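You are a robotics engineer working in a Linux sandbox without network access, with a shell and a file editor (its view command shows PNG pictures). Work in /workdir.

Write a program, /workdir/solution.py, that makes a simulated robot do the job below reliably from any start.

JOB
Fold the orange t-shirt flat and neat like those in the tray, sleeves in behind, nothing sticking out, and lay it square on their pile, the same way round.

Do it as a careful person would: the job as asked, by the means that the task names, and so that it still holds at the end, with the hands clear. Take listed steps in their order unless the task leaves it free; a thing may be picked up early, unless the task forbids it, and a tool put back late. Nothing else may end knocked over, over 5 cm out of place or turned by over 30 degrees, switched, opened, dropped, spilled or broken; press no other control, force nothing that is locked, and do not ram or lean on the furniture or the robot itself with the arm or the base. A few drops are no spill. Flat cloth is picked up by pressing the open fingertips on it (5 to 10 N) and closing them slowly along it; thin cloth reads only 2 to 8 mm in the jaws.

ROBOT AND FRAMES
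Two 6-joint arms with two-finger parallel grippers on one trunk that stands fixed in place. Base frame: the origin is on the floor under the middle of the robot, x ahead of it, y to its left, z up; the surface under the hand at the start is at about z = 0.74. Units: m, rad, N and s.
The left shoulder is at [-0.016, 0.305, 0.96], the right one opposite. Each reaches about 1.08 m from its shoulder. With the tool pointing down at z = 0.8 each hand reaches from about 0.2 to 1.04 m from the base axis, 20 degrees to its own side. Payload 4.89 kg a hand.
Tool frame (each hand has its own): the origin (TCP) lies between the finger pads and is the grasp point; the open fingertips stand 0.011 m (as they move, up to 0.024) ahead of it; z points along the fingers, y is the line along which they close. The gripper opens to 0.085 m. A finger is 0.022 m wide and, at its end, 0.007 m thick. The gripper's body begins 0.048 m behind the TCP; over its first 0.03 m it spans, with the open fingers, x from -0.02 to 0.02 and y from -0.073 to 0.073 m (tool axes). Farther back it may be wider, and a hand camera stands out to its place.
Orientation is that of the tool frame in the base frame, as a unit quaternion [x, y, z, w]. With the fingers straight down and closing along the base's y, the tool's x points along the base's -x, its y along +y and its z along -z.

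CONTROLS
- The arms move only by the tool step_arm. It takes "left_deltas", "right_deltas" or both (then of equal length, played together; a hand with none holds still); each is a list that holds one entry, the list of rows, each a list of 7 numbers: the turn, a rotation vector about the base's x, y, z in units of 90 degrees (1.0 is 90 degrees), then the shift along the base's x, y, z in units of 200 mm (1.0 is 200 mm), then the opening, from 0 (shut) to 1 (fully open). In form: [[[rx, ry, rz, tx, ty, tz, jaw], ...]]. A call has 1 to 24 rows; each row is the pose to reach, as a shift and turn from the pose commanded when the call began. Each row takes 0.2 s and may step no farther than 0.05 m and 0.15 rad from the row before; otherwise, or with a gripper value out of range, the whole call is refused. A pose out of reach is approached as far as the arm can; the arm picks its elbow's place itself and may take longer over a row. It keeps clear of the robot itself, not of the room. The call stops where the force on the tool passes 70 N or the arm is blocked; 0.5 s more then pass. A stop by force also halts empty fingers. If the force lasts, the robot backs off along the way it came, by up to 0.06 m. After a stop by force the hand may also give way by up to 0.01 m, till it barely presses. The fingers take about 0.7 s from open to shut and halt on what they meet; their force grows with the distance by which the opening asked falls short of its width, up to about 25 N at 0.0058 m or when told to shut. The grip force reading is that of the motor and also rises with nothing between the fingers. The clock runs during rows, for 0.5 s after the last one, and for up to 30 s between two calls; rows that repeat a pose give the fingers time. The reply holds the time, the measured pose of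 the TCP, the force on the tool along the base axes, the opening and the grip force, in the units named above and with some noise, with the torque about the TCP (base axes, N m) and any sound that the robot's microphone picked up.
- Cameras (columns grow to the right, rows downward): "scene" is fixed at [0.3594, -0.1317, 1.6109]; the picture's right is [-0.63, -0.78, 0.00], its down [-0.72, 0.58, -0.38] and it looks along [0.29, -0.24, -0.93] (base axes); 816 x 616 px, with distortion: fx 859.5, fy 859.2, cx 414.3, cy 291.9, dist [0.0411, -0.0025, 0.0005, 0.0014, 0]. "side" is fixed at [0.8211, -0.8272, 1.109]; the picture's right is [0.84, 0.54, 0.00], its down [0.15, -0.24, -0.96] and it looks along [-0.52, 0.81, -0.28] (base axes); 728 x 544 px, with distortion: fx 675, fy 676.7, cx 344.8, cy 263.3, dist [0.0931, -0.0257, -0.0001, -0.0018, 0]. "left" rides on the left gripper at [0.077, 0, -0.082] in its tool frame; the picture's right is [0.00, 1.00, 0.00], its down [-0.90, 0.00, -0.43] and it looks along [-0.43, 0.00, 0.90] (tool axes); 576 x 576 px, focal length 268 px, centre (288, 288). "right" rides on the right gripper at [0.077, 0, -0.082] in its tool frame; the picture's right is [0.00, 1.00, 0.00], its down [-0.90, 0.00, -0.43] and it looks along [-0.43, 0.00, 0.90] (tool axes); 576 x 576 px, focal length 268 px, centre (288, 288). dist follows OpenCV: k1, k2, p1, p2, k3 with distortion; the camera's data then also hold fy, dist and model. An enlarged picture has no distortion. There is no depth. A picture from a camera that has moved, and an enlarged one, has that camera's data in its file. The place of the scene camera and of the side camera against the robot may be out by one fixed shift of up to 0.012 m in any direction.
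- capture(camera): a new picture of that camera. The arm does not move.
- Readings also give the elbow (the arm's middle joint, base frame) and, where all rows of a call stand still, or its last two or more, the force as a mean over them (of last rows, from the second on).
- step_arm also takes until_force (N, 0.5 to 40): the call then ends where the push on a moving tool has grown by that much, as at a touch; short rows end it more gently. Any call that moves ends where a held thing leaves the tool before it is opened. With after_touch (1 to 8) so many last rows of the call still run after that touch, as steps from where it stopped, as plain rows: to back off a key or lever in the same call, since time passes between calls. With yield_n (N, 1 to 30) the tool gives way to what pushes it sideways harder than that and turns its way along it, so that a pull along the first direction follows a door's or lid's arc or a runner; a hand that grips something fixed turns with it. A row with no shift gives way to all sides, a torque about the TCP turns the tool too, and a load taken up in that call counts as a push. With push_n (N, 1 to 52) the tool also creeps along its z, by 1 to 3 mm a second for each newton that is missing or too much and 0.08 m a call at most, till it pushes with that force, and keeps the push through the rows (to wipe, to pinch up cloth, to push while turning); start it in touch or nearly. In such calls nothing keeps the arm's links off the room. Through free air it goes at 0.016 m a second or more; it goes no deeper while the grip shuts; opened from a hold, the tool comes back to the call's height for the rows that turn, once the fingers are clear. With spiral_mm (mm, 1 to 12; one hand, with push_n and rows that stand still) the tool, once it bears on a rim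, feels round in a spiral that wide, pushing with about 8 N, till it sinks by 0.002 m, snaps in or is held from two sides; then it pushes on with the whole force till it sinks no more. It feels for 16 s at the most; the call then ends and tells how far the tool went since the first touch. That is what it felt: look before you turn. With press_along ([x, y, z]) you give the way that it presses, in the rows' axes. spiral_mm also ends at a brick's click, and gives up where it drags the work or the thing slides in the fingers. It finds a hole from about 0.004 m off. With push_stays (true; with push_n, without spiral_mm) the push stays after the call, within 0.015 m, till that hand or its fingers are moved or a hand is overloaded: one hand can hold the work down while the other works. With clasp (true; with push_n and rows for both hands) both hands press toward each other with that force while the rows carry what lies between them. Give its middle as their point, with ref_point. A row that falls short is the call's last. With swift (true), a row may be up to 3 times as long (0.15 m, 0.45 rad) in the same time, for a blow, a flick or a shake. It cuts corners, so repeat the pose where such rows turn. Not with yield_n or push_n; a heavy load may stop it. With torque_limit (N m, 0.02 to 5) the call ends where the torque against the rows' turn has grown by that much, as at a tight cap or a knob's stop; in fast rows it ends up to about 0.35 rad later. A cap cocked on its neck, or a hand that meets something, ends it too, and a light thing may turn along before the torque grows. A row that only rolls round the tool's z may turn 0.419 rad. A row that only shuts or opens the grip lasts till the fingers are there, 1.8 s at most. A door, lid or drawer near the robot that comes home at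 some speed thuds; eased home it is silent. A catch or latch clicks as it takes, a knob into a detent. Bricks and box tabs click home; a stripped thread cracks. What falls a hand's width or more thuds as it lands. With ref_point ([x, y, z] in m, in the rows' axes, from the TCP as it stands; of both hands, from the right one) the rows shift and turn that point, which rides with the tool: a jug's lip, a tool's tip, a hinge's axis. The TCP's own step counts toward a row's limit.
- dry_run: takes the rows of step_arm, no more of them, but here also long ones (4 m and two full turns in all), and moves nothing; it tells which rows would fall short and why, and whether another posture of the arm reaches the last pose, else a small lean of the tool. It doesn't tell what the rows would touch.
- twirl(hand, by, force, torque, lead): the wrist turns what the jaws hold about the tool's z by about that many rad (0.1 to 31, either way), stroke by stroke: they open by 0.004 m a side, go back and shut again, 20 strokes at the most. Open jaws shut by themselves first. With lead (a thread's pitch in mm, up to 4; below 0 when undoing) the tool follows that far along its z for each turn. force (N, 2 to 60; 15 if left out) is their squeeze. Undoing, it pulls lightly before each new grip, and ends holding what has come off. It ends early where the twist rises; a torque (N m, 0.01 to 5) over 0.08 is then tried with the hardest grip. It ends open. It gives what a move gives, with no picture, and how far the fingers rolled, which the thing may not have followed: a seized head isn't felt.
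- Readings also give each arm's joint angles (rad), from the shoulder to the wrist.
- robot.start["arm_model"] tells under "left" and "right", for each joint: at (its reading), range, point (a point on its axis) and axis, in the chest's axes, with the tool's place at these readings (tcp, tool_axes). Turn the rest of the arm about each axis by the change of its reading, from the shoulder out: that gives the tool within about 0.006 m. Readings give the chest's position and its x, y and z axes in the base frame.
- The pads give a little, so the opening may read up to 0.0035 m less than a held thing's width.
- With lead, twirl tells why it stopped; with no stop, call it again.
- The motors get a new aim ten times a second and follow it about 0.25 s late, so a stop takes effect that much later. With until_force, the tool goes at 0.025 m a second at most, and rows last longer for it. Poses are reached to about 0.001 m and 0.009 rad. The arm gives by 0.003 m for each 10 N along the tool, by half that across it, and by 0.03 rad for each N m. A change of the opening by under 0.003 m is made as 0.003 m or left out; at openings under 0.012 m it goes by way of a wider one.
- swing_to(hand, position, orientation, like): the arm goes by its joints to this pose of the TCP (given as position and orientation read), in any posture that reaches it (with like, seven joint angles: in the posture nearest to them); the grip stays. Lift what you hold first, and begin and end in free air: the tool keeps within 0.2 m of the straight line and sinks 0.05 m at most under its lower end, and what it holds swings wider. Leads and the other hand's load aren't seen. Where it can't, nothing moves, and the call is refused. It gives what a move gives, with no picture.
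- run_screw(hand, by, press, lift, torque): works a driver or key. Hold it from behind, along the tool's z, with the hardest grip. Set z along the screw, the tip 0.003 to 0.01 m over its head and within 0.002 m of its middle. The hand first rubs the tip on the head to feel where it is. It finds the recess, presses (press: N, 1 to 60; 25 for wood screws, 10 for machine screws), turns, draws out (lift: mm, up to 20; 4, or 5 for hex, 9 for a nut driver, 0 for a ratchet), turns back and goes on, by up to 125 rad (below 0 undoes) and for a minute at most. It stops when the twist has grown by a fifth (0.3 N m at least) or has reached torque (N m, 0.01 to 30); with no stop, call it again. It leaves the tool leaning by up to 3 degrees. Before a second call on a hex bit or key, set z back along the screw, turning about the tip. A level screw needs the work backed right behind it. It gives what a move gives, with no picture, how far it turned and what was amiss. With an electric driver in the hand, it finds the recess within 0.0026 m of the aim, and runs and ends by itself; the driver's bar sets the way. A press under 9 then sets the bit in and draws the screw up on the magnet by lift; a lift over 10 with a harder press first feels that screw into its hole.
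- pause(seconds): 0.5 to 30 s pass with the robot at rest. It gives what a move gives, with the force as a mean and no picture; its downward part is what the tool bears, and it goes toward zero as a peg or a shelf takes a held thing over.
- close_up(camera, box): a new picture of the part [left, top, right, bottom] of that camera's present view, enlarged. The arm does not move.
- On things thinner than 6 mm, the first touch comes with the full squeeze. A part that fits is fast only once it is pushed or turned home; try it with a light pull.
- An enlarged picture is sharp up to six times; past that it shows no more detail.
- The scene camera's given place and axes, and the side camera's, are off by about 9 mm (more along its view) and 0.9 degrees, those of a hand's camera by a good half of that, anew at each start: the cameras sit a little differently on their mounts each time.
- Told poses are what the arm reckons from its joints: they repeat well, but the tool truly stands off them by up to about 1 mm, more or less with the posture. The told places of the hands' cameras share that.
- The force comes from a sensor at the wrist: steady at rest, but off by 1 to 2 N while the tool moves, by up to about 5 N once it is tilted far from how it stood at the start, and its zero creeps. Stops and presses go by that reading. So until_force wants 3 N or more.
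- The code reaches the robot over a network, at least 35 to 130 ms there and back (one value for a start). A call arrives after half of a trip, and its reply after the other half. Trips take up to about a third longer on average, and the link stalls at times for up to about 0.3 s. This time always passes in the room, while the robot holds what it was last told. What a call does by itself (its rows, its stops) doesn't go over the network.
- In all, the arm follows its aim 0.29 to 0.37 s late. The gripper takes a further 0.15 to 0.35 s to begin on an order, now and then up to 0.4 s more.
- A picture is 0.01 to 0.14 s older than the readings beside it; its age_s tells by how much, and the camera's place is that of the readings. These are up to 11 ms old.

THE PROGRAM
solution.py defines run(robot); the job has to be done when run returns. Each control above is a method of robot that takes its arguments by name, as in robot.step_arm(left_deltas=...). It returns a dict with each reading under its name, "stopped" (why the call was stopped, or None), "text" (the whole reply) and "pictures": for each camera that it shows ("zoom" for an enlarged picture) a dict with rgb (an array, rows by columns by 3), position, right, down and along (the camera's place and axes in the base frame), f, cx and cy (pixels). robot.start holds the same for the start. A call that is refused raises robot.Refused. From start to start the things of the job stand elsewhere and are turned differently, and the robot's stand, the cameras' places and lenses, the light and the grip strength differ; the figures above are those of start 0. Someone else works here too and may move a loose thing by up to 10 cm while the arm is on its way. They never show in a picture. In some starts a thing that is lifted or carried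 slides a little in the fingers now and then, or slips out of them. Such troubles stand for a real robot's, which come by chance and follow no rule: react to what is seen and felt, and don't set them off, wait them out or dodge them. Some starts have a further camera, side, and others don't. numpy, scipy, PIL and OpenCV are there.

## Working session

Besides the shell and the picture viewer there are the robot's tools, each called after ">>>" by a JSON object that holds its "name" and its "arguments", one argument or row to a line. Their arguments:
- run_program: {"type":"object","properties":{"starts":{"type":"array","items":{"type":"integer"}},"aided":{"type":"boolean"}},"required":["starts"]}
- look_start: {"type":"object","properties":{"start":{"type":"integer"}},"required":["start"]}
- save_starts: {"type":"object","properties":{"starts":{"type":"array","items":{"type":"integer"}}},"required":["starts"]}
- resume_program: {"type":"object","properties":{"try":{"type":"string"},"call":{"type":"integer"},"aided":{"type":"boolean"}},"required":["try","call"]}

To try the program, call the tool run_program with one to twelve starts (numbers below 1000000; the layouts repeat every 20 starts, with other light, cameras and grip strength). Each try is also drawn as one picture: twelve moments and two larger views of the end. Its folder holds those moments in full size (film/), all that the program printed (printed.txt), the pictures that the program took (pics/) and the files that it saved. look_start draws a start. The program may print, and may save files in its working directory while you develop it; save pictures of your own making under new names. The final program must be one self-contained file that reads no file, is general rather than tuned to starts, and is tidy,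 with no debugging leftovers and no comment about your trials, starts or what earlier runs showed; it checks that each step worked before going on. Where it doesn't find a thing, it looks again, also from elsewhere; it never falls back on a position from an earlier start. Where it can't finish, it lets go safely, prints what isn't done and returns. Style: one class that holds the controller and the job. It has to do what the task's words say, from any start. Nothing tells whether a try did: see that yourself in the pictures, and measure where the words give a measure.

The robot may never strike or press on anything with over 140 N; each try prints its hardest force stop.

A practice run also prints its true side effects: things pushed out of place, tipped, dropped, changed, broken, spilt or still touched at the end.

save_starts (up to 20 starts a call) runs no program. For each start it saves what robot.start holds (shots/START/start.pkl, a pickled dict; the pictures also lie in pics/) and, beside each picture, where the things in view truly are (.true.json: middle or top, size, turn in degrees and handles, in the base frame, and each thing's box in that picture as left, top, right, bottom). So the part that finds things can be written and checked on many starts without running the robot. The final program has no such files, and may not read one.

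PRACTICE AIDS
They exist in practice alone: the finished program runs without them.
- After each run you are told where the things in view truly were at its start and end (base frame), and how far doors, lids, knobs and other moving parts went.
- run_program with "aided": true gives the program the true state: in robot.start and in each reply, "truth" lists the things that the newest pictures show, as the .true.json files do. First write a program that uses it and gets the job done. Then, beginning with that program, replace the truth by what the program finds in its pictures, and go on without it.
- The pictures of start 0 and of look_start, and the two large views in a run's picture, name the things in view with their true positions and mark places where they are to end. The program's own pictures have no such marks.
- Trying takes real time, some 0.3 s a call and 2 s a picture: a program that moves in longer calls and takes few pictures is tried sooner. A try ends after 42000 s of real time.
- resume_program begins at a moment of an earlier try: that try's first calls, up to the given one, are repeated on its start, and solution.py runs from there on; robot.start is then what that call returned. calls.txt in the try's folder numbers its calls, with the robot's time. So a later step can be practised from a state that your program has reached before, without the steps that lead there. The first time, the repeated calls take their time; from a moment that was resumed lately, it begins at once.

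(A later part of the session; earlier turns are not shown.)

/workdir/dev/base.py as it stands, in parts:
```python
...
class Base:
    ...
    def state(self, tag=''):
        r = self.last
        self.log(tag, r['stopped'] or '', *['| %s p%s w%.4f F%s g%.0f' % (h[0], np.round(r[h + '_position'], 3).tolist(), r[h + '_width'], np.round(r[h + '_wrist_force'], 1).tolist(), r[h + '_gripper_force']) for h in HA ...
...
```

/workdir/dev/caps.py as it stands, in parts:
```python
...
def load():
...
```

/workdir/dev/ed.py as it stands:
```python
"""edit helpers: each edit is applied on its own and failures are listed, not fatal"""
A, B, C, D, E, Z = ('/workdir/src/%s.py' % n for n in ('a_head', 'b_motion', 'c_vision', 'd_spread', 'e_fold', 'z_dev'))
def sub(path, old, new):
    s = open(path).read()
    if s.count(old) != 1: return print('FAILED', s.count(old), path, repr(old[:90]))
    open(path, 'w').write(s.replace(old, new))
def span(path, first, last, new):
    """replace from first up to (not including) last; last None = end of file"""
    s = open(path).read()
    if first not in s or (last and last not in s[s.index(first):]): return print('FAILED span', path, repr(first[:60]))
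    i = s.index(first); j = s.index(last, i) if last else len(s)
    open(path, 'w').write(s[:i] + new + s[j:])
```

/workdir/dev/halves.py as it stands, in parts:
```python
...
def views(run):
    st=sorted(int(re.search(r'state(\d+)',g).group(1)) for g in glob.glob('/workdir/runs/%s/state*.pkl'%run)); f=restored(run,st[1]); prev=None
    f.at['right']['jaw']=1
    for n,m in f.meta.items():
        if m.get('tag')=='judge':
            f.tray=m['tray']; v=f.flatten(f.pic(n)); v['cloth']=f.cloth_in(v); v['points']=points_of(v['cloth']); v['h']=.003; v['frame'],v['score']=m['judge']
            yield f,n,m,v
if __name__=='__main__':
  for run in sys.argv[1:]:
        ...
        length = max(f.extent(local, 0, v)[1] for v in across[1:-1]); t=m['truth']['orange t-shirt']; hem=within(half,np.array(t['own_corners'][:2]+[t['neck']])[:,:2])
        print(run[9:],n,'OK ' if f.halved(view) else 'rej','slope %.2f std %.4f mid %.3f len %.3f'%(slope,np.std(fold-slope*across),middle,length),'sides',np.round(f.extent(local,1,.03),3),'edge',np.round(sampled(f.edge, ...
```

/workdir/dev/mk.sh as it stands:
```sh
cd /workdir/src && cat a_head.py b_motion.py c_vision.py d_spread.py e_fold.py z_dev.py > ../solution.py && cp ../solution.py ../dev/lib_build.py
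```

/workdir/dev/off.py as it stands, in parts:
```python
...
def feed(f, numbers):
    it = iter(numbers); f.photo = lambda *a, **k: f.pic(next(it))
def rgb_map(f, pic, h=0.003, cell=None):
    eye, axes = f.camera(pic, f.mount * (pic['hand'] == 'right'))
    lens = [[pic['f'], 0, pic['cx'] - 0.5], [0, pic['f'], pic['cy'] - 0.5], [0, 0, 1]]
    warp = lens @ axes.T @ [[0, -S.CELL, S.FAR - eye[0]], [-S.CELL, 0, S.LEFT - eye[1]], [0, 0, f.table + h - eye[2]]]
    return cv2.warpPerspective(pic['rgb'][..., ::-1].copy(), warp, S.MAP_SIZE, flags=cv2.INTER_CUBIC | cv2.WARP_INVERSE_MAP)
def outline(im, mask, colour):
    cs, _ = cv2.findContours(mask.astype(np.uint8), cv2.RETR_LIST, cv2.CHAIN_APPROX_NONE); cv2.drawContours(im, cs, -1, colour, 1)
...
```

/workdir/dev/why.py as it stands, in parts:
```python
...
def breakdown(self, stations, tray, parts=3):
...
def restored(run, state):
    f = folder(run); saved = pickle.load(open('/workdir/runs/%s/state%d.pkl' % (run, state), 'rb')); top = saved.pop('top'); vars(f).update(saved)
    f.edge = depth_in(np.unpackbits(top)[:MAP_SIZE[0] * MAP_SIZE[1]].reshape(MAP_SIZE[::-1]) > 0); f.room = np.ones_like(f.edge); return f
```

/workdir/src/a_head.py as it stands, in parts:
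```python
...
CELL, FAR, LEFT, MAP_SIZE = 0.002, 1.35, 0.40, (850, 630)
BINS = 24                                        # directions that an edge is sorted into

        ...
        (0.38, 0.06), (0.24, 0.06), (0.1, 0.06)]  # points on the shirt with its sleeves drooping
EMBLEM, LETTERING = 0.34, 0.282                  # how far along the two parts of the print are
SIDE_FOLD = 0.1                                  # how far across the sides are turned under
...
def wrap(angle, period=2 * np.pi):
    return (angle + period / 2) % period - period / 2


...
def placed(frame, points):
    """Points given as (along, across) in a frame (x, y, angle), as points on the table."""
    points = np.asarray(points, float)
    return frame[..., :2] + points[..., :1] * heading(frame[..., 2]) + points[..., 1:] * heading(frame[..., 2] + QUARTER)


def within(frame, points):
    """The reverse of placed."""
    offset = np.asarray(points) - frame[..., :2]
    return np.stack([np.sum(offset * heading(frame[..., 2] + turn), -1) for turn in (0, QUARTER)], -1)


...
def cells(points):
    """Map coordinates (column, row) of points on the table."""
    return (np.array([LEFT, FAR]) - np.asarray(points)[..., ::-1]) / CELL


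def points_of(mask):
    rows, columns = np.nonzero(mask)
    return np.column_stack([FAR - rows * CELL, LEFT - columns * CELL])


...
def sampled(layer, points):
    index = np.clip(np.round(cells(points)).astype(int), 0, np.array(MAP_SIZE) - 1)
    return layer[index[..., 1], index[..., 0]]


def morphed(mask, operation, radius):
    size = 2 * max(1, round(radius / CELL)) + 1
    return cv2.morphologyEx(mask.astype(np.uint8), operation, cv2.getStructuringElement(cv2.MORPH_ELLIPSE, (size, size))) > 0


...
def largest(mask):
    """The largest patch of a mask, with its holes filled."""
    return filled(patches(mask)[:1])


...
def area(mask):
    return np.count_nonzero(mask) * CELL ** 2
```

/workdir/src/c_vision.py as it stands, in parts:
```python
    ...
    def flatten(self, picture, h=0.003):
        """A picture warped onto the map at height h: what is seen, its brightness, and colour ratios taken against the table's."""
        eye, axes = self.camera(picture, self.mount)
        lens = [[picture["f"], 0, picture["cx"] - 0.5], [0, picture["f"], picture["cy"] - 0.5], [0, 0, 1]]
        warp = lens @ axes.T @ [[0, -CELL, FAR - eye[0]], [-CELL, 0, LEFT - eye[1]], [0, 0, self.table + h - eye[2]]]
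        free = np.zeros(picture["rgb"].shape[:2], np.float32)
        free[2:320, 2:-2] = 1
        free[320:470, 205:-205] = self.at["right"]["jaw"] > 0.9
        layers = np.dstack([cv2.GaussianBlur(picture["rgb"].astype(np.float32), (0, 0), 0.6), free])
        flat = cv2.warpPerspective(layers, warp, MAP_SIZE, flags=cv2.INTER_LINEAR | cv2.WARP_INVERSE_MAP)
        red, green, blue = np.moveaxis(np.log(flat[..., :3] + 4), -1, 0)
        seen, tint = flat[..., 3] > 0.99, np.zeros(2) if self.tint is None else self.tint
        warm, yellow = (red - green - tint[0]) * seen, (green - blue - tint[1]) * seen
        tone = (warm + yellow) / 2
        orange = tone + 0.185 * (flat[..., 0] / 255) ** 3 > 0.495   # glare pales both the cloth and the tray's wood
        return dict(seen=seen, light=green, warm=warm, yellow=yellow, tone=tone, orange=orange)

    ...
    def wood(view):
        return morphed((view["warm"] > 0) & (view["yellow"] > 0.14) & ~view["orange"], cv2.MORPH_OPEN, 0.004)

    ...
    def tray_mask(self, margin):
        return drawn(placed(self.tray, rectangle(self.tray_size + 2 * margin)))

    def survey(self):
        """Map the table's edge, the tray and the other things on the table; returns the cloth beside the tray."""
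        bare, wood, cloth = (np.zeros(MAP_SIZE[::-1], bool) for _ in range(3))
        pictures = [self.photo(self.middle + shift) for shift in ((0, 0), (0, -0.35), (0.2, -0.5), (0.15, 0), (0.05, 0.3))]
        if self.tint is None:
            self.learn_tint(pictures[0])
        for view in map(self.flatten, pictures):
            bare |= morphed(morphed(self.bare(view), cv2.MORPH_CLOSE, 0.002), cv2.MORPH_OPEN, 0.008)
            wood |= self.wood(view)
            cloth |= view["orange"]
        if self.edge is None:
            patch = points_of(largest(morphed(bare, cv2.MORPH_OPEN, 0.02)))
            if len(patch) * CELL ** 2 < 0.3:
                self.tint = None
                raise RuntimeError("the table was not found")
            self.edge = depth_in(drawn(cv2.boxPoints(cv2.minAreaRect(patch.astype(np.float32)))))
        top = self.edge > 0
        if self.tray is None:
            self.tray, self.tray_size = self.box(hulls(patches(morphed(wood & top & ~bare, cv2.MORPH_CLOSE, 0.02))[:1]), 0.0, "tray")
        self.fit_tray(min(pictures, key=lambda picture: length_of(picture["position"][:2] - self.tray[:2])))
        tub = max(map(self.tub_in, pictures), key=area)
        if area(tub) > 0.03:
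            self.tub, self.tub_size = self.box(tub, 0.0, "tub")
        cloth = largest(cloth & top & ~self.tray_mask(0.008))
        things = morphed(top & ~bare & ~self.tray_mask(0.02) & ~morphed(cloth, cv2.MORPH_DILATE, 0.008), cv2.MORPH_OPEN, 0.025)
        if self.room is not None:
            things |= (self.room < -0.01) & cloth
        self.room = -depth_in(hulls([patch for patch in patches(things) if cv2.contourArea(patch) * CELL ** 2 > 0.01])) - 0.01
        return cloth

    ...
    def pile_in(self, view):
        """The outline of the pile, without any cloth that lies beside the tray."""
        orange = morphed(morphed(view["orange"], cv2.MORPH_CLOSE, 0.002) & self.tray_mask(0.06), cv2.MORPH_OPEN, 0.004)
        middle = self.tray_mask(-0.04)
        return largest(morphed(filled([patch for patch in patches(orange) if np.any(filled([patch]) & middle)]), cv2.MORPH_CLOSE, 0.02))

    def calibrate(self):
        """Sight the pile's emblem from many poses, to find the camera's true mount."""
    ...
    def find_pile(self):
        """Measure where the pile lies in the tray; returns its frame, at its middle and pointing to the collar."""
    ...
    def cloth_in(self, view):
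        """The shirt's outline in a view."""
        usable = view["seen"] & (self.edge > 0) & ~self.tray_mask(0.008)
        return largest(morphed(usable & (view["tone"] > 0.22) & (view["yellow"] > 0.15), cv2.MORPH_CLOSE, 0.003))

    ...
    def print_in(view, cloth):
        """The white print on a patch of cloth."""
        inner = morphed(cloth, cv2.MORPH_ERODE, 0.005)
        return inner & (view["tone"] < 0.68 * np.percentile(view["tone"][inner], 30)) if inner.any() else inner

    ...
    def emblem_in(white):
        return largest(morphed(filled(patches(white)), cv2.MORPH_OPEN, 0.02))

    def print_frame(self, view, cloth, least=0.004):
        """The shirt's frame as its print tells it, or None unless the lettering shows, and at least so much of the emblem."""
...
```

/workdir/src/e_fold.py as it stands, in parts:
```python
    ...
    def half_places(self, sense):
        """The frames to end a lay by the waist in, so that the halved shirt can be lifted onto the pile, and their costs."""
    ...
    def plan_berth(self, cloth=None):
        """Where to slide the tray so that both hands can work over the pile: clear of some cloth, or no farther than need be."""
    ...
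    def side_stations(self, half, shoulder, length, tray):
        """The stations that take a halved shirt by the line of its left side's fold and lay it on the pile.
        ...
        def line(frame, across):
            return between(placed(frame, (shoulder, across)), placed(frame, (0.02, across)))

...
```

```bash
cd /workdir && sed -i 's/EMBLEM, LETTERING = 0.34, 0.282/EMBLEM, LETTERING = 0.34, 0.281/' src/a_head.py && sh dev/mk.sh && cat > dev/t8.py <<'EOF'
from halves import *
for run in sorted(os.listdir('/workdir/runs')):
    if not run.startswith('036'): continue
    st=sorted(int(re.search(r'state(\d+)',g).group(1)) for g in glob.glob('/workdir/runs/%s/state*.pkl'%run)); f=restored(run,st[1]); b=f.plan_berth(); out=[]
    for sense in (1,-1):
        ends,costs=f.half_places(sense); 
        for i in np.argsort(costs)[:1]:
            e=ends[i]; out.append('%+d %.2f %.2f %3.0f c%.2f edge %.3f'%(sense,*e[:2],np.degrees(e[2]),costs[i],sampled(f.edge,placed(e,[(.155,0),(-.155,0)])).min()))
    top=points_of(f.edge>0)
    print(run[9:],'tray',np.round(f.tray,2),'berth',np.round(b,2),'left %.2f near %.2f'%(top[:,1].max(),top[:,0].min()),' | '.join(out))
EOF
PYTHONPATH=dev:$PYTHONPATH python3 dev/t8.py; grep -h "CHOSE waist" runs/036_*/log.txt | cut -c15-
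```

```text
400 tray [ 0.52 -0.87  0.21] berth [ 0.55 -0.31 -0.15] left 0.07 near 0.31 +1 0.78 -0.18 100 cinf edge 0.100 | -1 0.76 0.02 170 c1.06 edge 0.024
401 tray [ 0.43 -0.69  0.25] berth [ 0.44 -0.22 -0.11] left 0.18 near 0.21 +1 0.70 -0.06  70 c0.27 edge 0.094 | -1 0.76 0.02 130 c0.34 edge 0.042
403 tray [ 0.52 -0.93  0.01] berth [ 0.57 -0.35 -0.35] left 0.02 near 0.32 +1 0.74 -0.32 100 c1.69 edge 0.192 | -1 0.74 -0.02 160 c1.44 edge -0.012
405 tray [ 0.46 -0.86  0.06] berth [ 0.53 -0.31 -0.18] left 0.07 near 0.31 +1 0.70 -0.26 100 c1.00 edge 0.180 | -1 0.76 0.02 170 c0.95 edge 0.026
406 tray [ 0.43 -0.84  0.24] berth [ 0.44 -0.26 -0.12] left 0.07 near 0.29 +1 0.66 -0.24  90 c0.65 edge 0.157 | -1 0.86 -0.24 100 cinf edge 0.138
407 tray [ 0.65 -0.76 -0.21] berth [ 0.77 -0.39 -0.57] left 0.18 near 0.41 +1 0.66 0.04  10 c0.27 edge 0.104 | -1 0.78 0.06 150 c0.19 edge 0.040
409 tray [ 0.53 -0.79  0.1 ] berth [ 0.57 -0.32 -0.26] left 0.12 near 0.32 +1 0.52 0.08   0 c0.47 edge 0.046 | -1 0.76 0.02 160 c0.24 edge 0.052
410 tray [ 0.66 -0.8   0.07] berth [ 0.67 -0.31 -0.29] left 0.08 near 0.42 +1 0.62 0.04   0 c2.02 edge 0.036 | -1 0.72 0.06 170 c1.67 edge -0.010
413 tray [ 0.56 -0.83 -0.29] berth [ 0.75 -0.44 -0.65] left 0.12 near 0.31 +1 0.62 0.04  10 c0.27 edge 0.058 | -1 0.54 0.06 180 c0.31 edge 0.062
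414 tray [ 0.52 -0.68  0.11] berth [ 0.54 -0.32 -0.25] left 0.22 near 0.32 +1 0.52 0.10  10 c0.27 edge 0.052 | -1 0.78 0.06 150 c0.15 edge 0.084
416 tray [ 0.58 -0.87  0.05] berth [ 0.6  -0.33 -0.31] left 0.07 near 0.37 +1 0.54 0.04   0 c1.14 edge 0.020 | -1 0.76 0.02 170 c0.99 edge 0.028
418 tray [ 0.53 -0.78 -0.13] berth [ 0.66 -0.4  -0.49] left 0.08 near 0.31 +1 0.58 0.02   0 c0.27 edge 0.060 | -1 0.74 -0.02 160 c0.36 edge 0.046
 CHOSE waist and waist cost 1.08 from 121 end [0.76 0.02] line 170 drag 80
 CHOSE waist and waist cost 1.37 from 192 end [0.76 0.02] line 170 drag 80
 CHOSE waist and waist cost 1.09 from 109 end [0.76 0.02] line 170 drag 80
 CHOSE waist and waist cost 1.39 from 98 end [0.76 0.02] line 170 drag 80
 CHOSE waist and waist cost 0.29 from 132 end [ 0.68 -0.26] line 90 drag 180
 CHOSE waist and waist cost 1.48 from 96 end [ 0.74 -0.02] line 160 drag 70
 CHOSE waist and waist cost 1.00 from 70 end [ 0.7  -0.26] line 100 drag 190
 CHOSE waist and waist cost 0.65 from 81 end [ 0.68 -0.16] line 80 drag 170
 CHOSE waist and waist cost 0.22 from 102 end [0.78 0.06] line 150 drag 60
 CHOSE waist and waist cost 0.52 from 95 end [0.78 0.06] line 150 drag 60
 CHOSE waist and waist cost 0.32 from 193 end [ 0.46 -0.1 ] line 90 drag 180
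 CHOSE waist and waist cost 0.54 from 113 end [0.52 0.08] line 0 drag 90
 CHOSE waist and waist cost 1.71 from 75 end [0.72 0.06] line 170 drag 80
 CHOSE waist and waist cost 2.00 from 191 end [0.72 0.06] line 170 drag 80
 CHOSE waist and waist cost 2.82 from 96 end [0.74 0.06] line 170 drag 80
 CHOSE waist and waist cost 0.35 from 110 end [0.54 0.06] line 180 drag 90
 CHOSE waist and waist cost 0.31 from 118 end [0.68 0.08] line 40 drag 130
 CHOSE waist and waist cost 1.23 from 3 end [0.76 0.02] line 160 drag 70
 CHOSE waist and waist cost 0.39 from 113 end [ 0.74 -0.02] line 160 drag 70
 CHOSE waist and waist cost 0.29 from -33 end [0.56 0.04] line 0 drag 90
```

```bash
cd /workdir && cat > dev/t9.py <<'EOF'
from halves import *
for run in ('036_start410','036_start403','036_start400'):
    st=sorted(int(re.search(r'state(\d+)',g).group(1)) for g in glob.glob('/workdir/runs/%s/state*.pkl'%run)); f=restored(run,st[1]); b=f.plan_berth(); print(run,np.round(b,2))
    for turn in (0,-.15,.2):
      for dy in (0,-.04,-.08):
        t=b+(0,dy,turn); print('  ',np.round(t,2),breakdown(f,f.side_stations(None,.192,.245,t),None))
EOF
PYTHONPATH=dev:$PYTHONPATH python3 dev/t9.py
```

```text
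036_start410 [ 0.67 -0.31 -0.29]
   [ 0.67 -0.31 -0.29] room 0.019 arms@2.7 0.023 L15-R6
   [ 0.67 -0.35 -0.29] room 0.010 arms@2.3 0.014 L15-R6
   [ 0.67 -0.39 -0.29] room 0.001 arms@2.0 0.005 L15-R6
   [ 0.67 -0.31 -0.44] room 0.031 
   [ 0.67 -0.35 -0.44] room 0.025 
   [ 0.67 -0.39 -0.44] room 0.016 arms@2.3 0.020 L15-R6
   [ 0.67 -0.31 -0.09] room 0.004 arms@2.3 0.008 L15-R6
   [ 0.67 -0.35 -0.09] room -0.006 arms@2.3 -0.002 L15-R6
   [ 0.67 -0.39 -0.09] room -0.015 lspare@3.0 0.017 arms@9.3 -0.013 L24-R24
036_start403 [ 0.57 -0.35 -0.35]
   [ 0.57 -0.35 -0.35] room 0.017 arms@2.7 0.021 L15-R6
   [ 0.57 -0.39 -0.35] room 0.007 arms@2.3 0.011 L15-R6
   [ 0.57 -0.43 -0.35] room -0.001 arms@2.0 0.003 L15-R6
   [ 0.57 -0.35 -0.5 ] room 0.027 
   [ 0.57 -0.39 -0.5 ] room 0.017 arms@2.7 0.021 L15-R6
   [ 0.57 -0.43 -0.5 ] room 0.008 arms@2.3 0.012 L15-R6
   [ 0.57 -0.35 -0.15] room 0.008 arms@2.3 0.012 L15-R6
   [ 0.57 -0.39 -0.15] room -0.001 arms@2.0 0.003 L15-R6
   [ 0.57 -0.43 -0.15] room -0.011 arms@2.0 -0.007 L15-R6
036_start400 [ 0.55 -0.31 -0.15]
   [ 0.55 -0.31 -0.15] room 0.017 arms@2.7 0.021 L15-R6
   [ 0.55 -0.35 -0.15] room 0.008 arms@2.3 0.012 L15-R6
   [ 0.55 -0.39 -0.15] room -0.001 arms@2.0 0.003 L15-R6
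   [ 0.55 -0.31 -0.3 ] room 0.023 
   [ 0.55 -0.35 -0.3 ] room 0.013 arms@2.7 0.017 L15-R6
   [ 0.55 -0.39 -0.3 ] room 0.003 arms@2.3 0.007 L15-R6
   [ 0.55 -0.31  0.05] room -0.001 arms@4.3 0.003 L17-R10
   [ 0.55 -0.35  0.05] room 0.006 arms@2.3 0.010 L15-R6
   [ 0.55 -0.39  0.05] room -0.004 arms@2.0 0.000 L15-R6
```

```bash
cd /workdir && cat > /tmp/e.py <<'EOF'
from ed import *
sub(C, '''        usable = view["seen"] & (self.edge > 0) & ~self.tray_mask(0.008)
''', '''        usable = view["seen"] & (self.edge > -0.05 * (view["tone"] > 0.28)) & ~self.tray_mask(0.008)
''')
EOF
PYTHONPATH=dev:$PYTHONPATH python3 /tmp/e.py; sh dev/mk.sh
python3 - <<'EOF'
import re
s=open('/workdir/dev/halves.py').read()
s=s.replace("""'hem',np.round(hem*1000).astype(int).tolist(),re.search(r'CHOSE waist.*cost (.*)',log).group(1))""","""'hem',np.round(hem*1000).astype(int).tolist(),'land',land(log,half))""")
s=s.replace("if __name__","""def land(log,half):
    x,y,d=map(float,re.search(r'CHOSE waist.*end \\[ *(\\S+) +(\\S+) *\\] line \\S+ drag (\\S+)',log).groups()); e=np.array([x,y,np.radians(d)])
    return np.round(within(e,half[:2]),3),round(float(np.degrees(wrap(half[2]-e[2]-np.pi))),1)
if __name__""")
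open('/workdir/dev/halves.py','w').write(s)
EOF
PYTHONPATH=dev:$PYTHONPATH python3 dev/halves.py $(ls runs | grep ^036) 2>&1 | cut -c1-220
```

```text
400 55 OK  slope -0.02 std 0.0008 mid 0.239 len 0.243 sides [-0.18  0.18] edge [0.06 0.01] hem [[227, 163], [211, -158], [236, -3]] land (array([0.015, 0.   ]), 0.9)
400 81 OK  slope 0.02 std 0.0010 mid 0.233 len 0.245 sides [-0.177  0.179] edge [0.06 0.  ] hem [[227, 169], [224, -147], [234, 6]] land (array([0.02 , 0.002]), 0.2)
400 155 OK  slope 0.01 std 0.0007 mid 0.235 len 0.248 sides [-0.176  0.18 ] edge [0.06 0.01] hem [[222, 173], [221, -162], [238, 2]] land (array([0.018, 0.006]), 1.2)
400 179 OK  slope 0.02 std 0.0015 mid 0.232 len 0.248 sides [-0.178  0.181] edge [0.07 0.  ] hem [[215, 176], [218, -150], [237, 5]] land (array([ 0.016, -0.007]), -1.5)
401 63 OK  slope -0.01 std 0.0007 mid 0.231 len 0.255 sides [-0.183  0.175] edge [0.26 0.35] hem [[220, 173], [219, -163], [243, -13]] land (array([ 0.014, -0.006]), 1.4)
403 71 OK  slope -0.01 std 0.0005 mid 0.233 len 0.243 sides [-0.181  0.179] edge [ 0.08 -0.04] hem [[228, 176], [231, -165], [234, -2]] land (array([0.02 , 0.006]), 0.3)
405 104 OK  slope -0.04 std 0.0015 mid 0.230 len 0.252 sides [-0.179  0.184] edge [0.18 0.3 ] hem [[202, 170], [214, -149], [238, -9]] land (array([0.015, 0.009]), 1.1)
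406 79 OK  slope 0.01 std 0.0006 mid 0.236 len 0.251 sides [-0.173  0.186] edge [0.07 0.34] hem [[228, 168], [226, -167], [236, 3]] land (array([0.017, 0.004]), 0.9)
407 87 OK  slope -0.03 std 0.0006 mid 0.224 len 0.259 sides [-0.179  0.183] edge [0.19 0.02] hem [[204, 185], [210, -156], [245, 4]] land (array([0.016, 0.003]), 0.9)
407 103 OK  slope -0.01 std 0.0010 mid 0.226 len 0.255 sides [-0.183  0.178] edge [0.2  0.02] hem [[202, 179], [202, -173], [246, 3]] land (array([ 0.017, -0.01 ]), -1.6)
407 179 OK  slope 0.00 std 0.0006 mid 0.224 len 0.256 sides [-0.175  0.188] edge [0.04 0.03] hem [[180, 122], [205, -130], [239, -1]] land (array([ 0.017, -0.001]), -1.0)
409 71 OK  slope 0.04 std 0.0006 mid 0.241 len 0.246 sides [-0.187  0.185] edge [0.03 0.03] hem [[234, 175], [242, -156], [230, -3]] land (array([ 0.019, -0.001]), -0.6)
410 63 OK  slope -0.05 std 0.0017 mid 0.242 len 0.251 sides [-0.212  0.191] edge [ 0.01 -0.03] hem [[241, 180], [225, -151], [227, -11]] land (array([0.023, 0.006]), 2.5)
410 89 OK  slope -0.00 std 0.0019 mid 0.218 len 0.266 sides [-0.176  0.186] edge [ 0.   -0.03] hem [[222, 163], [190, -175], [256, -4]] land (array([0.029, 0.011]), 4.2)
410 202 OK  slope -0.01 std 0.0007 mid 0.235 len 0.249 sides [-0.181  0.184] edge [ 0.02 -0.03] hem [[233, 168], [232, -172], [241, -1]] land (array([ 0.021, -0.01 ]), 1.3)
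413 87 OK  slope 0.02 std 0.0010 mid 0.234 len 0.253 sides [-0.187  0.18 ] edge [0.05 0.04] hem [[228, 172], [218, -153], [241, -6]] land (array([ 0.019, -0.008]), -1.9)
414 63 OK  slope -0.04 std 0.0009 mid 0.232 len 0.249 sides [-0.182  0.188] edge [0.02 0.23] hem [[215, 179], [225, -171], [234, -3]] land (array([ 0.015, -0.004]), 0.7)
416 73 OK  slope -0.03 std 0.0006 mid 0.236 len 0.250 sides [-0.177  0.181] edge [ 0.1  -0.02] hem [[194, 176], [240, -155], [242, -6]] land (array([ 0.018, -0.003]), -0.8)
418 63 OK  slope 0.01 std 0.0007 mid 0.239 len 0.244 sides [-0.191  0.178] edge [0.14 0.02] hem [[190, 180], [207, -157], [230, -5]] land (array([ 0.025, -0.008]), -0.6)
418 137 OK  slope 0.01 std 0.0008 mid 0.231 len 0.252 sides [-0.187  0.165] edge [0.02 0.02] hem [[217, 145], [235, -160], [244, -15]] land (array([ 0.02 , -0.012]), 1.0)
```

```bash
cd /workdir && cat > dev/t7.py <<'EOF'
from halves import *
for run in sorted(os.listdir('/workdir/runs')):
    if not run.startswith('036'): continue
    row=[];fl=[];cl=[]
    for f,n,m,v in views(run):
        out=v['seen']&(f.edge<-0.003)&(f.edge>-.06)&~morphed(v['cloth'],cv2.MORPH_DILATE,.01)&~f.tray_mask(.02); fl.append(v['tone'][out]); 
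        inner=morphed(v['cloth'],cv2.MORPH_ERODE,.006)&~morphed(f.print_in(v,v['cloth']),cv2.MORPH_DILATE,.01); cl.append(np.percentile(v['tone'][inner],3))
        a=area(v['cloth']&(f.edge<0))
        if a>0: row.append('%d:%.0f'%(n,a*1e4))
    print(run[9:],'floor',np.round(np.percentile(np.concatenate(fl),(50,99,99.99)),2),'cloth min %.2f'%min(cl),' '.join(row))
EOF
PYTHONPATH=dev:$PYTHONPATH python3 dev/t7.py
```

```text
400 floor [0.04 0.12 0.35] cloth min 0.24 73:11
401 floor [0.05 0.11 0.28] cloth min 0.40 
403 floor [0.05 0.09 0.34] cloth min 0.43 47:7 71:22
405 floor [0.04 0.07 0.25] cloth min 0.37 54:4 88:3
406 floor [0.04 0.07 0.34] cloth min 0.39 
407 floor [0.04 0.24 0.59] cloth min 0.25 47:7
409 floor [0.05 0.09 0.36] cloth min 0.42 63:6 71:19
410 floor [0.05 0.12 0.49] cloth min 0.41 55:4 63:40 81:7 89:52 152:11 186:33 194:0 202:33
413 floor [0.05 0.1  0.67] cloth min 0.43 87:14 99:11
414 floor [0.04 0.28 0.41] cloth min 0.39 
416 floor [0.05 0.16 0.5 ] cloth min 0.42 73:10
418 floor [0.05 0.09 0.48] cloth min 0.38 129:18
```

```bash
cd /workdir && cat > /tmp/e.py <<'EOF'
from ed import *
sub(C, '''        usable = view["seen"] & (self.edge > -0.05 * (view["tone"] > 0.28)) & ~self.tray_mask(0.008)
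        return largest(morphed(usable & (view["tone"] > 0.22) & (view["yellow"] > 0.15), cv2.MORPH_CLOSE, 0.003))''','''        usable = view["seen"] & (self.edge > -0.05) & ~self.tray_mask(0.008)
        return largest(morphed(usable & (view["vivid"] > 0.27) & (view["yellow"] > 0.15), cv2.MORPH_CLOSE, 0.003))''')
sub(C, '''        orange = tone + 0.185 * (flat[..., 0] / 255) ** 3 > 0.495   # glare pales both the cloth and the tray's wood
        return dict(seen=seen, light=green, warm=warm, yellow=yellow, tone=tone, orange=orange)''', '''        vivid = tone + 0.185 * (flat[..., 0] / 255) ** 3     # glare pales both the cloth and the tray's wood
        return dict(seen=seen, light=green, warm=warm, yellow=yellow, tone=tone, vivid=vivid, orange=vivid > 0.495)''')
EOF
PYTHONPATH=dev:$PYTHONPATH python3 /tmp/e.py; sh dev/mk.sh
cat > dev/t7.py <<'EOF'
from halves import *
ims=[]
for run in ('036_start400','036_start407','036_start418','036_start416'):
    st=sorted(int(re.search(r'state(\d+)',g).group(1)) for g in glob.glob('/workdir/runs/%s/state*.pkl'%run)); f=restored(run,st[1]); f.at['right']['jaw']=1
    ns=[n for n,m in f.meta.items() if m.get('tag')=='pile']; ns=(ns[:3]+ns[-2:]+ns*3)[:5]; row=[]
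    for n in ns:
        m=f.meta[n]; f.tray=m['tray']; v=f.flatten(f.pic(n),f.pile_top); c=cells(f.tray[:2]).astype(int); im=rgb_map(f,f.pic(n),f.pile_top); 
        outline(im,v['orange'],(255,0,0)); outline(im,f.pile_in(v),(0,160,0))
        row.append(cv2.resize(np.pad(im,((200,200),(200,200),(0,0)))[c[1]+90:c[1]+310,c[0]+90:c[0]+310],(330,330)))
    ims.append(np.hstack(row))
cv2.imwrite('/workdir/view/a.png',np.vstack(ims))
EOF
PYTHONPATH=dev:$PYTHONPATH python3 dev/t7.py
```

```text
(no output)
```

View /workdir/view/a.png

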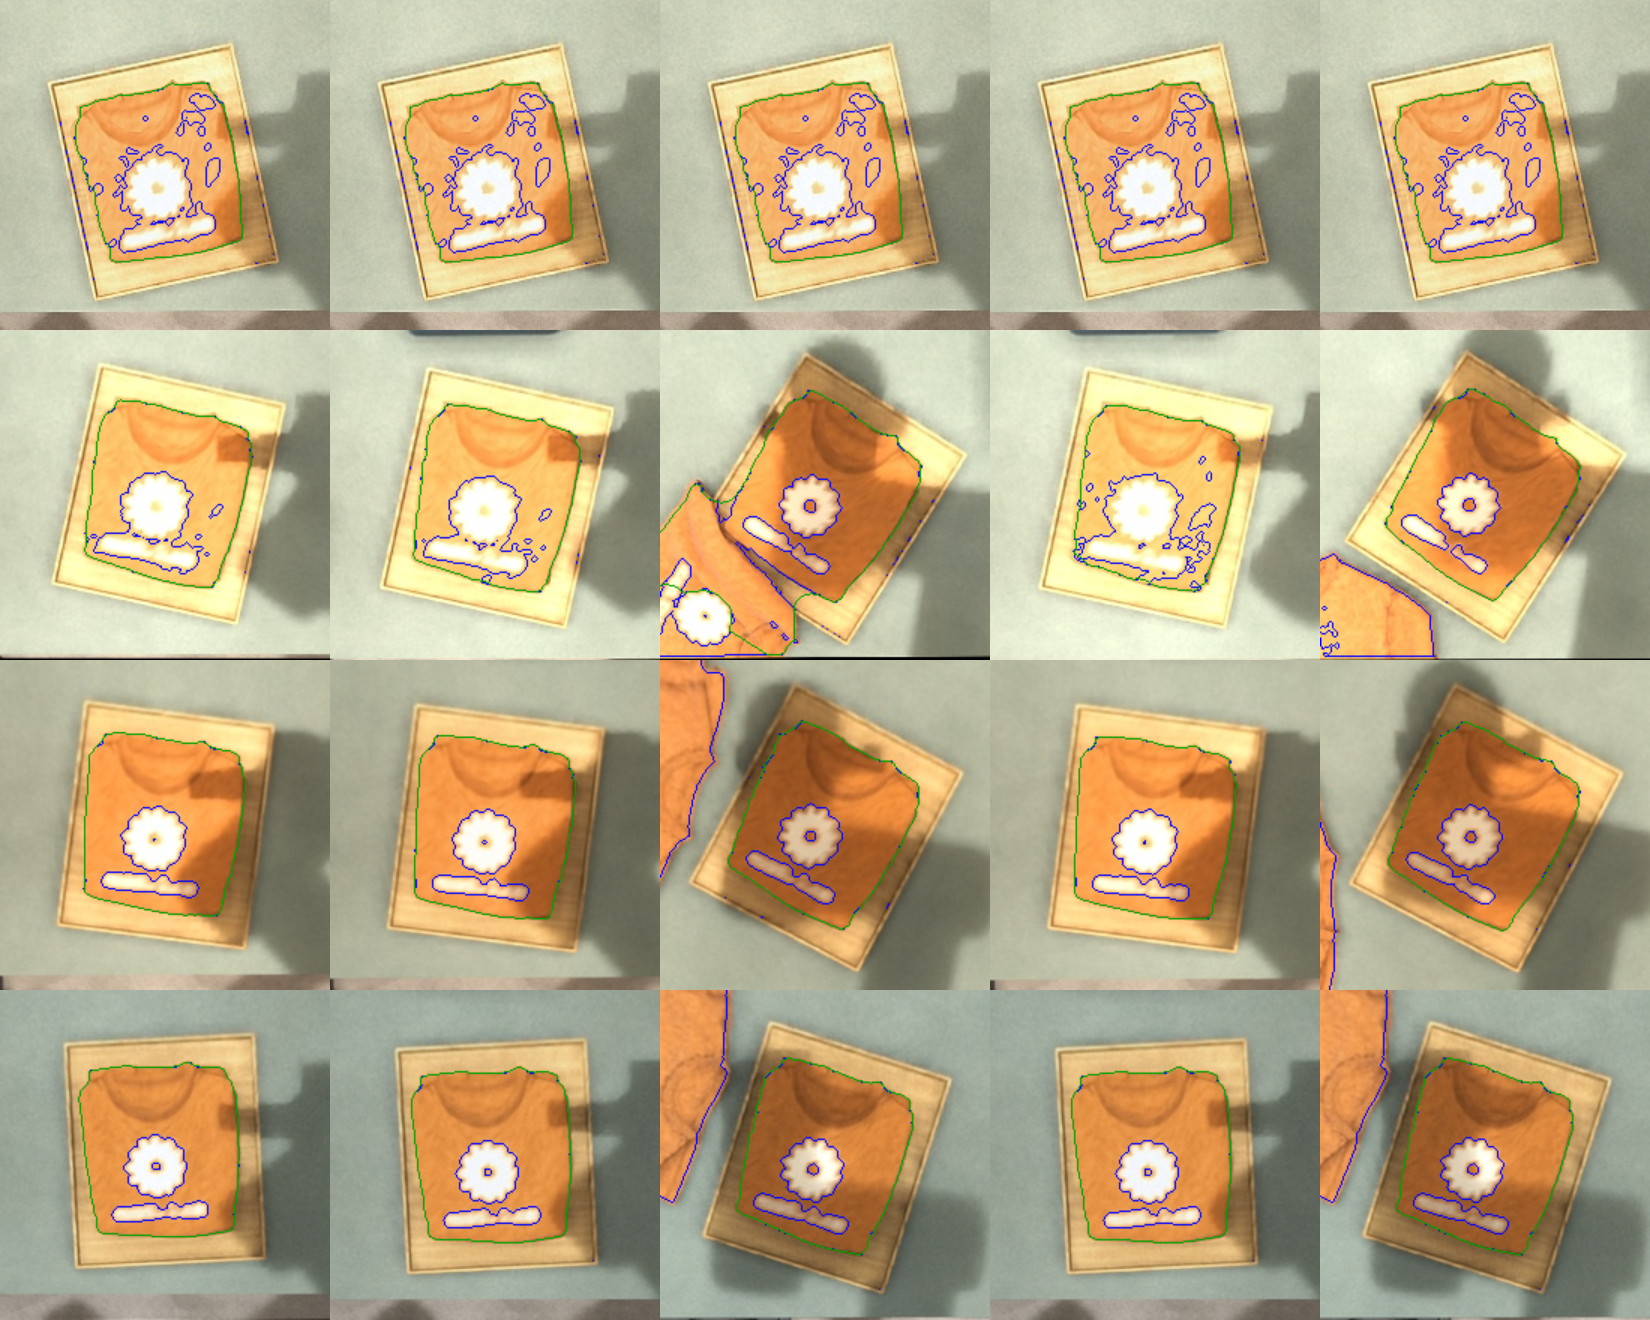

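```bash
cd /workdir && cat > dev/t7.py <<'EOF'
from halves import *
im=np.full((700,1100,3),255,np.uint8); data=[]
for run in sorted(os.listdir('/workdir/runs')):
    if not run.startswith('036'): continue
    st=sorted(int(re.search(r'state(\d+)',g).group(1)) for g in glob.glob('/workdir/runs/%s/state*.pkl'%run)); f=restored(run,st[1]); f.at['right']['jaw']=1
    ns=[n for n,m in f.meta.items() if m.get('tag')=='pile']
    for n in ns[:1]+ns[-1:]:
        m=f.meta[n]; f.tray=m['tray']; p=f.pic(n); v=f.flatten(p,f.pile_top); pile=f.pile_in(v)
        cloth=morphed(pile,cv2.MORPH_ERODE,.006)&~morphed(f.print_in(v,pile),cv2.MORPH_DILATE,.01); wood=f.tray_mask(-.004)&~morphed(pile,cv2.MORPH_DILATE,.008)
        for gain in (.8,1,1.1,1.2):
            q=dict(p,rgb=np.clip(p['rgb']*gain,0,255)); w=f.flatten(q,f.pile_top); red=np.exp(w['warm']+f.tint[0]+w['light'])-4; g=np.exp(w['light'])-4
            for k,mask in enumerate((cloth,wood)):
                d=np.column_stack([red[mask],g[mask],w['tone'][mask],w['warm'][mask],w['yellow'][mask]]); d=d[np.random.choice(len(d),400)]; data.append(np.column_stack([d,np.full(400,k)]))
d=np.vstack(data); np.save('/tmp/px.npy',d); np.random.shuffle(d)
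for r,g,t,w,y,k in d:
    x=(r+g)*2.1; cv2.circle(im,(int(x),int(650-t*900)),1,(0,0,255) if k==0 else (200,100,0),-1)
for t in np.arange(0,.7,.1): cv2.line(im,(0,int(650-t*900)),(1100,int(650-t*900)),(180,180,180)); cv2.putText(im,'%.1f'%t,(0,int(650-t*900)),0,.5,0)
for x in range(0,520,50): cv2.line(im,(int(x*2.1),0),(int(x*2.1),700),(180,180,180)); cv2.putText(im,str(x),(int(x*2.1),690),0,.5,0)
cv2.imwrite('/workdir/view/a.png',im)
EOF
PYTHONPATH=dev:$PYTHONPATH python3 dev/t7.py
```

```text
(no output)
```

View /workdir/view/a.png

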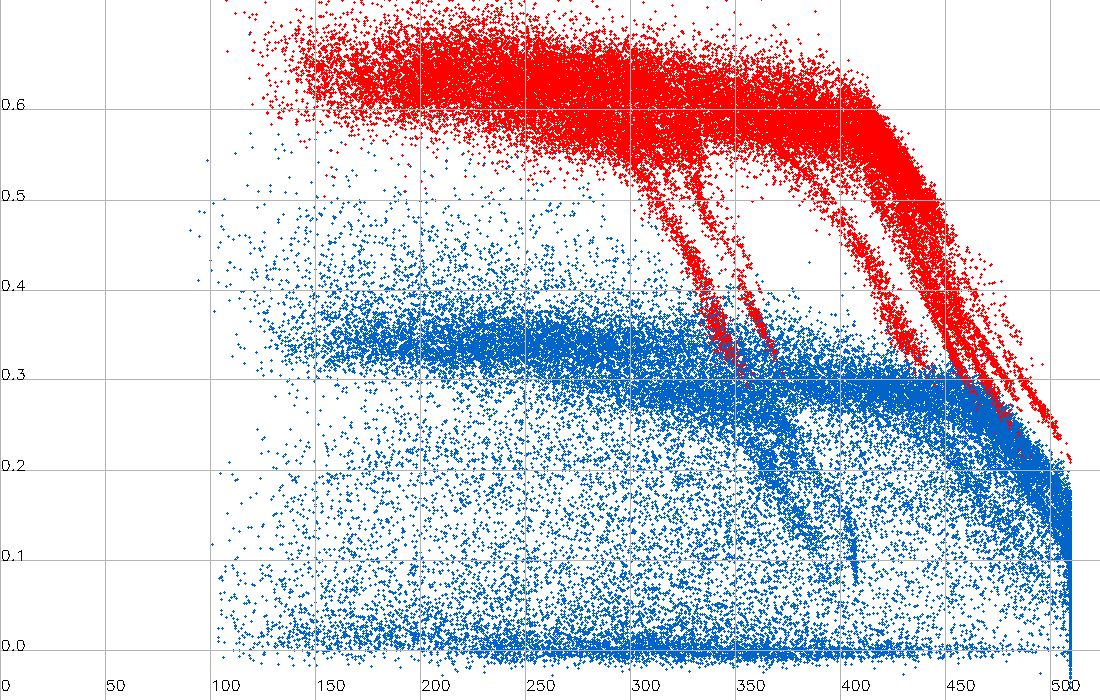

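```bash
cd /workdir && sed -i 's/for gain in (.8,1,1.1,1.2)/for gain in (1,1.08)/' dev/t7.py && PYTHONPATH=dev:$PYTHONPATH python3 dev/t7.py && cat > /tmp/p.py <<'EOF'
import numpy as np,cv2
d=np.load('/tmp/px.npy'); np.random.shuffle(d); ims=[]
for name,fx,fy in (('yellow vs G, R>235',lambda r,g,t,w,y:g if r>235 else -9,lambda r,g,t,w,y:y),('yellow vs R',lambda r,g,t,w,y:r,lambda r,g,t,w,y:y),('warm vs R',lambda r,g,t,w,y:r,lambda r,g,t,w,y:w)):
    im=np.full((700,600,3),255,np.uint8)
    for *p,k in d: cv2.circle(im,(int(fx(*p)*2.2),int(650-fy(*p)*800)),1,(0,0,255) if k==0 else (200,100,0),-1)
    for t in np.arange(0,.8,.1): cv2.line(im,(0,int(650-t*800)),(1100,int(650-t*800)),(180,180,180)); cv2.putText(im,'%.1f'%t,(0,int(650-t*800)),0,.5,0)
    for x in range(0,260,50): cv2.line(im,(int(x*2.2),0),(int(x*2.2),700),(180,180,180)); cv2.putText(im,str(x),(int(x*2.2),690),0,.5,0)
    cv2.putText(im,name,(50,20),0,.6,0); ims.append(im)
cv2.imwrite('/workdir/view/a.png',np.hstack(ims))
EOF
python3 /tmp/p.py
```

```text
(no output)
```

View /workdir/view/a.png

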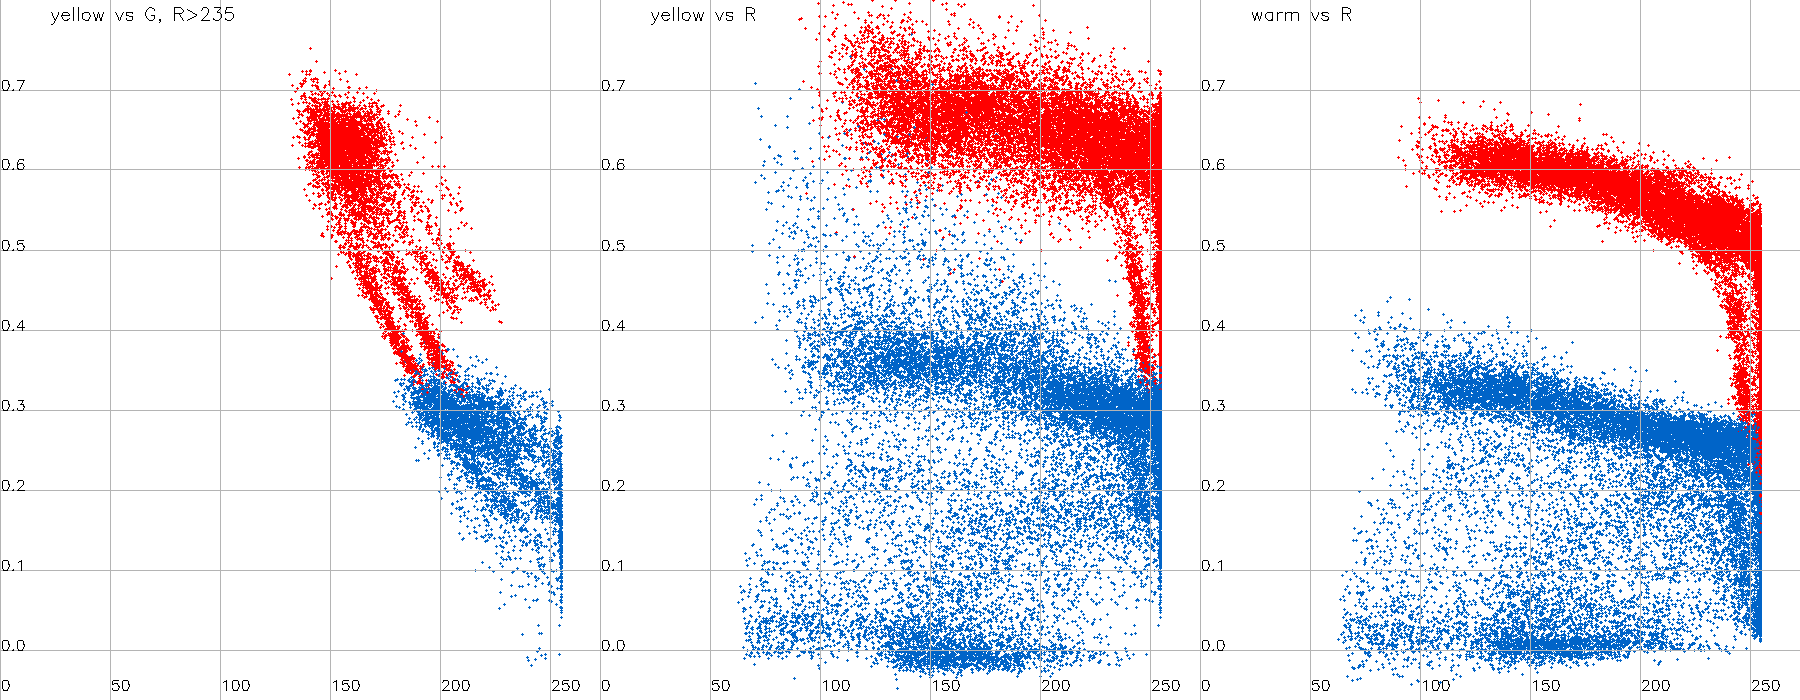

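```bash
cd /workdir && cat > /tmp/e.py <<'EOF'
from ed import *
sub(C, '''        orange = morphed(morphed(view["orange"], cv2.MORPH_CLOSE, 0.002) & self.tray_mask(0.06), cv2.MORPH_OPEN, 0.004)
        middle = self.tray_mask(-0.04)
''', '''        middle = self.tray_mask(-0.04)
        orange = view["vivid"] > np.clip(np.median(view["vivid"][middle]) - 0.05, 0.4, ORANGE)
        orange = morphed(morphed(orange, cv2.MORPH_CLOSE, 0.002) & self.tray_mask(0.06), cv2.MORPH_OPEN, 0.004)
''')
sub(C, ', vivid=vivid, orange=vivid > 0.495)', ', vivid=vivid)')
sub(C, '(view["yellow"] > 0.14) & ~view["orange"]', '(view["yellow"] > 0.14) & (view["vivid"] < ORANGE)')
sub(C, 'cloth |= view["orange"]', 'cloth |= view["vivid"] > ORANGE - 0.05')
sub(C, 'cloth = largest(cloth & top & ~self.tray_mask(0.008))', 'cloth = largest(cloth & top & ~bare & ~self.tray_mask(0.008))')
sub(A, '''BINS = 24 ''', '''ORANGE = 0.495                                   # the shirts are more vivid than this, the tray's wood less
BINS = 24 ''')
EOF
PYTHONPATH=dev:$PYTHONPATH python3 /tmp/e.py; sh dev/mk.sh
cat > dev/t7.py <<'EOF'
from halves import *
for run in sorted(os.listdir('/workdir/runs')):
    if not run.startswith('036'): continue
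    st=sorted(int(re.search(r'state(\d+)',g).group(1)) for g in glob.glob('/workdir/runs/%s/state*.pkl'%run)); row=[]
    for s in st[1:]:
        f=restored(run,s); f.at['right']['jaw']=1; ns=[n for n,m in f.meta.items() if m['call']>s and m['cam']=='right'][:5]
        if len(ns)<5: continue
        feed(f,ns); f.room=None
        try: c=f.survey(); row.append('%.0f%s'%(area(c)*1000,'/%.0f'%(1000*area(f.room<-.01))))
        except Exception as e: row.append('E')
    ns=[n for n,m in f.meta.items() if m.get('tag')=='pile']; sz=[]
    for n in ns:
        f.tray=f.meta[n]['tray']; feed(f,[n]*3); f.find_tray=lambda:f.pic(n)
        try: f.find_pile(); sz.append((f.pile_size*1000).astype(int).tolist())
        except Exception as e: sz.append('E')
    print(run[9:],' '.join(row),sz)
EOF
PYTHONPATH=dev:$PYTHONPATH python3 dev/t7.py
```

```text
400 82/82 153/82 89/82 102/83 151/82 92/82 95/82 72/82 113/82 128/82 134/82 152/83 154/82 159/82 89/82 88/82 153/82 89/82 58/82 113/82 [[222, 198]]
401 61/80 153/79 142/80 97/79 0/80 [[226, 203], [226, 202], [226, 201]]
403 63/78 103/78 145/78 151/79 88/78 0/79 [[224, 200], [224, 201], [223, 200]]
405 31/77 66/77 101/77 111/77 85/77 98/77 135/77 157/77 90/77 90/77 0/77 [[222, 199], [223, 200], [223, 201], [224, 201], [223, 201]]
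406 60/76 143/76 163/76 155/76 165/76 92/76 0/76 [[224, 201], [224, 201], [224, 201]]
407 101/81 133/81 161/81 140/81 157/82 135/81 95/82 149/81 93/82 82/81 61/82 74/81 68/81 74/81 130/81 145/81 90/78 0/82 27/81 75/81 164/81 136/82 [[223, 200], [223, 200], 'E', 'E', [226, 204], [225, 202], [226, 202], [223, 201], 'E']
409 118/87 134/85 144/85 167/85 97/86 0/86 [[227, 203], [226, 203], [225, 202]]
410 63/73 144/73 153/73 92/73 78/74 166/73 91/73 84/74 77/74 77/73 77/74 77/74 80/73 64/73 92/73 157/73 138/73 164/73 166/73 92/73 78/73 [[226, 202], [227, 202], [225, 202], [226, 203], [226, 202], [226, 202], [226, 202]]
413 76/73 151/73 134/73 159/72 133/72 169/72 95/72 92/73 0/73 [[227, 203], [226, 202], 'E', 'E', 'E']
414 49/87 116/87 158/87 93/87 0/87 [[225, 202], [225, 203], 'E']
416 60/85 70/84 124/85 162/85 89/84 0/85 [[225, 202], [225, 202], [225, 201]]
418 100/81 145/81 159/81 89/81 86/81 86/81 86/81 86/81 83/81 147/81 155/81 92/81 0/81 [[227, 204], [226, 203], [226, 203], [226, 204], [226, 203], [226, 203], [225, 203], [226, 204], [227, 203]]
```

```bash
cd /workdir && cat > dev/t7.py <<'EOF'
from halves import *
ims=[]
for run in ('036_start407','036_start413','036_start414','036_start406'):
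    st=sorted(int(re.search(r'state(\d+)',g).group(1)) for g in glob.glob('/workdir/runs/%s/state*.pkl'%run)); f=restored(run,st[1]); f.at['right']['jaw']=1
    ns=[n for n,m in f.meta.items() if m.get('tag')=='pile']; ns=(ns[:1]+ns[2:4]+ns[-2:]+ns*3)[:5]; row=[]
    for n in ns:
        m=f.meta[n]; f.tray=m['tray']; v=f.flatten(f.pic(n),f.pile_top); c=cells(f.tray[:2]).astype(int); im=rgb_map(f,f.pic(n),f.pile_top); p=f.pile_in(v); w=f.print_in(v,p); e=f.emblem_in(w)
        outline(im,w,(255,0,0)); outline(im,p,(0,160,0)); outline(im,e,(0,0,255)); print(run,n,'%.4f'%area(e),f.print_frame(v,p) is not None)
        row.append(cv2.resize(np.pad(im,((200,200),(200,200),(0,0)))[c[1]+90:c[1]+310,c[0]+90:c[0]+310],(330,330)))
    ims.append(np.hstack(row))
cv2.imwrite('/workdir/view/a.png',np.vstack(ims))
EOF
PYTHONPATH=dev:$PYTHONPATH python3 dev/t7.py
```

```text
036_start407 15 0.0048 True
036_start407 115 0.0036 False
036_start407 123 0.0035 False
036_start407 181 0.0050 True
036_start407 184 0.0038 False
036_start413 15 0.0044 True
036_start413 91 0.0040 False
036_start413 100 0.0040 False
036_start413 100 0.0040 False
036_start413 102 0.0039 False
036_start414 15 0.0044 True
036_start414 67 0.0040 False
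036_start414 64 0.0044 True
036_start414 67 0.0040 False
036_start414 15 0.0044 True
036_start406 15 0.0043 True
036_start406 83 0.0042 True
036_start406 80 0.0043 True
036_start406 83 0.0042 True
036_start406 15 0.0043 True
```

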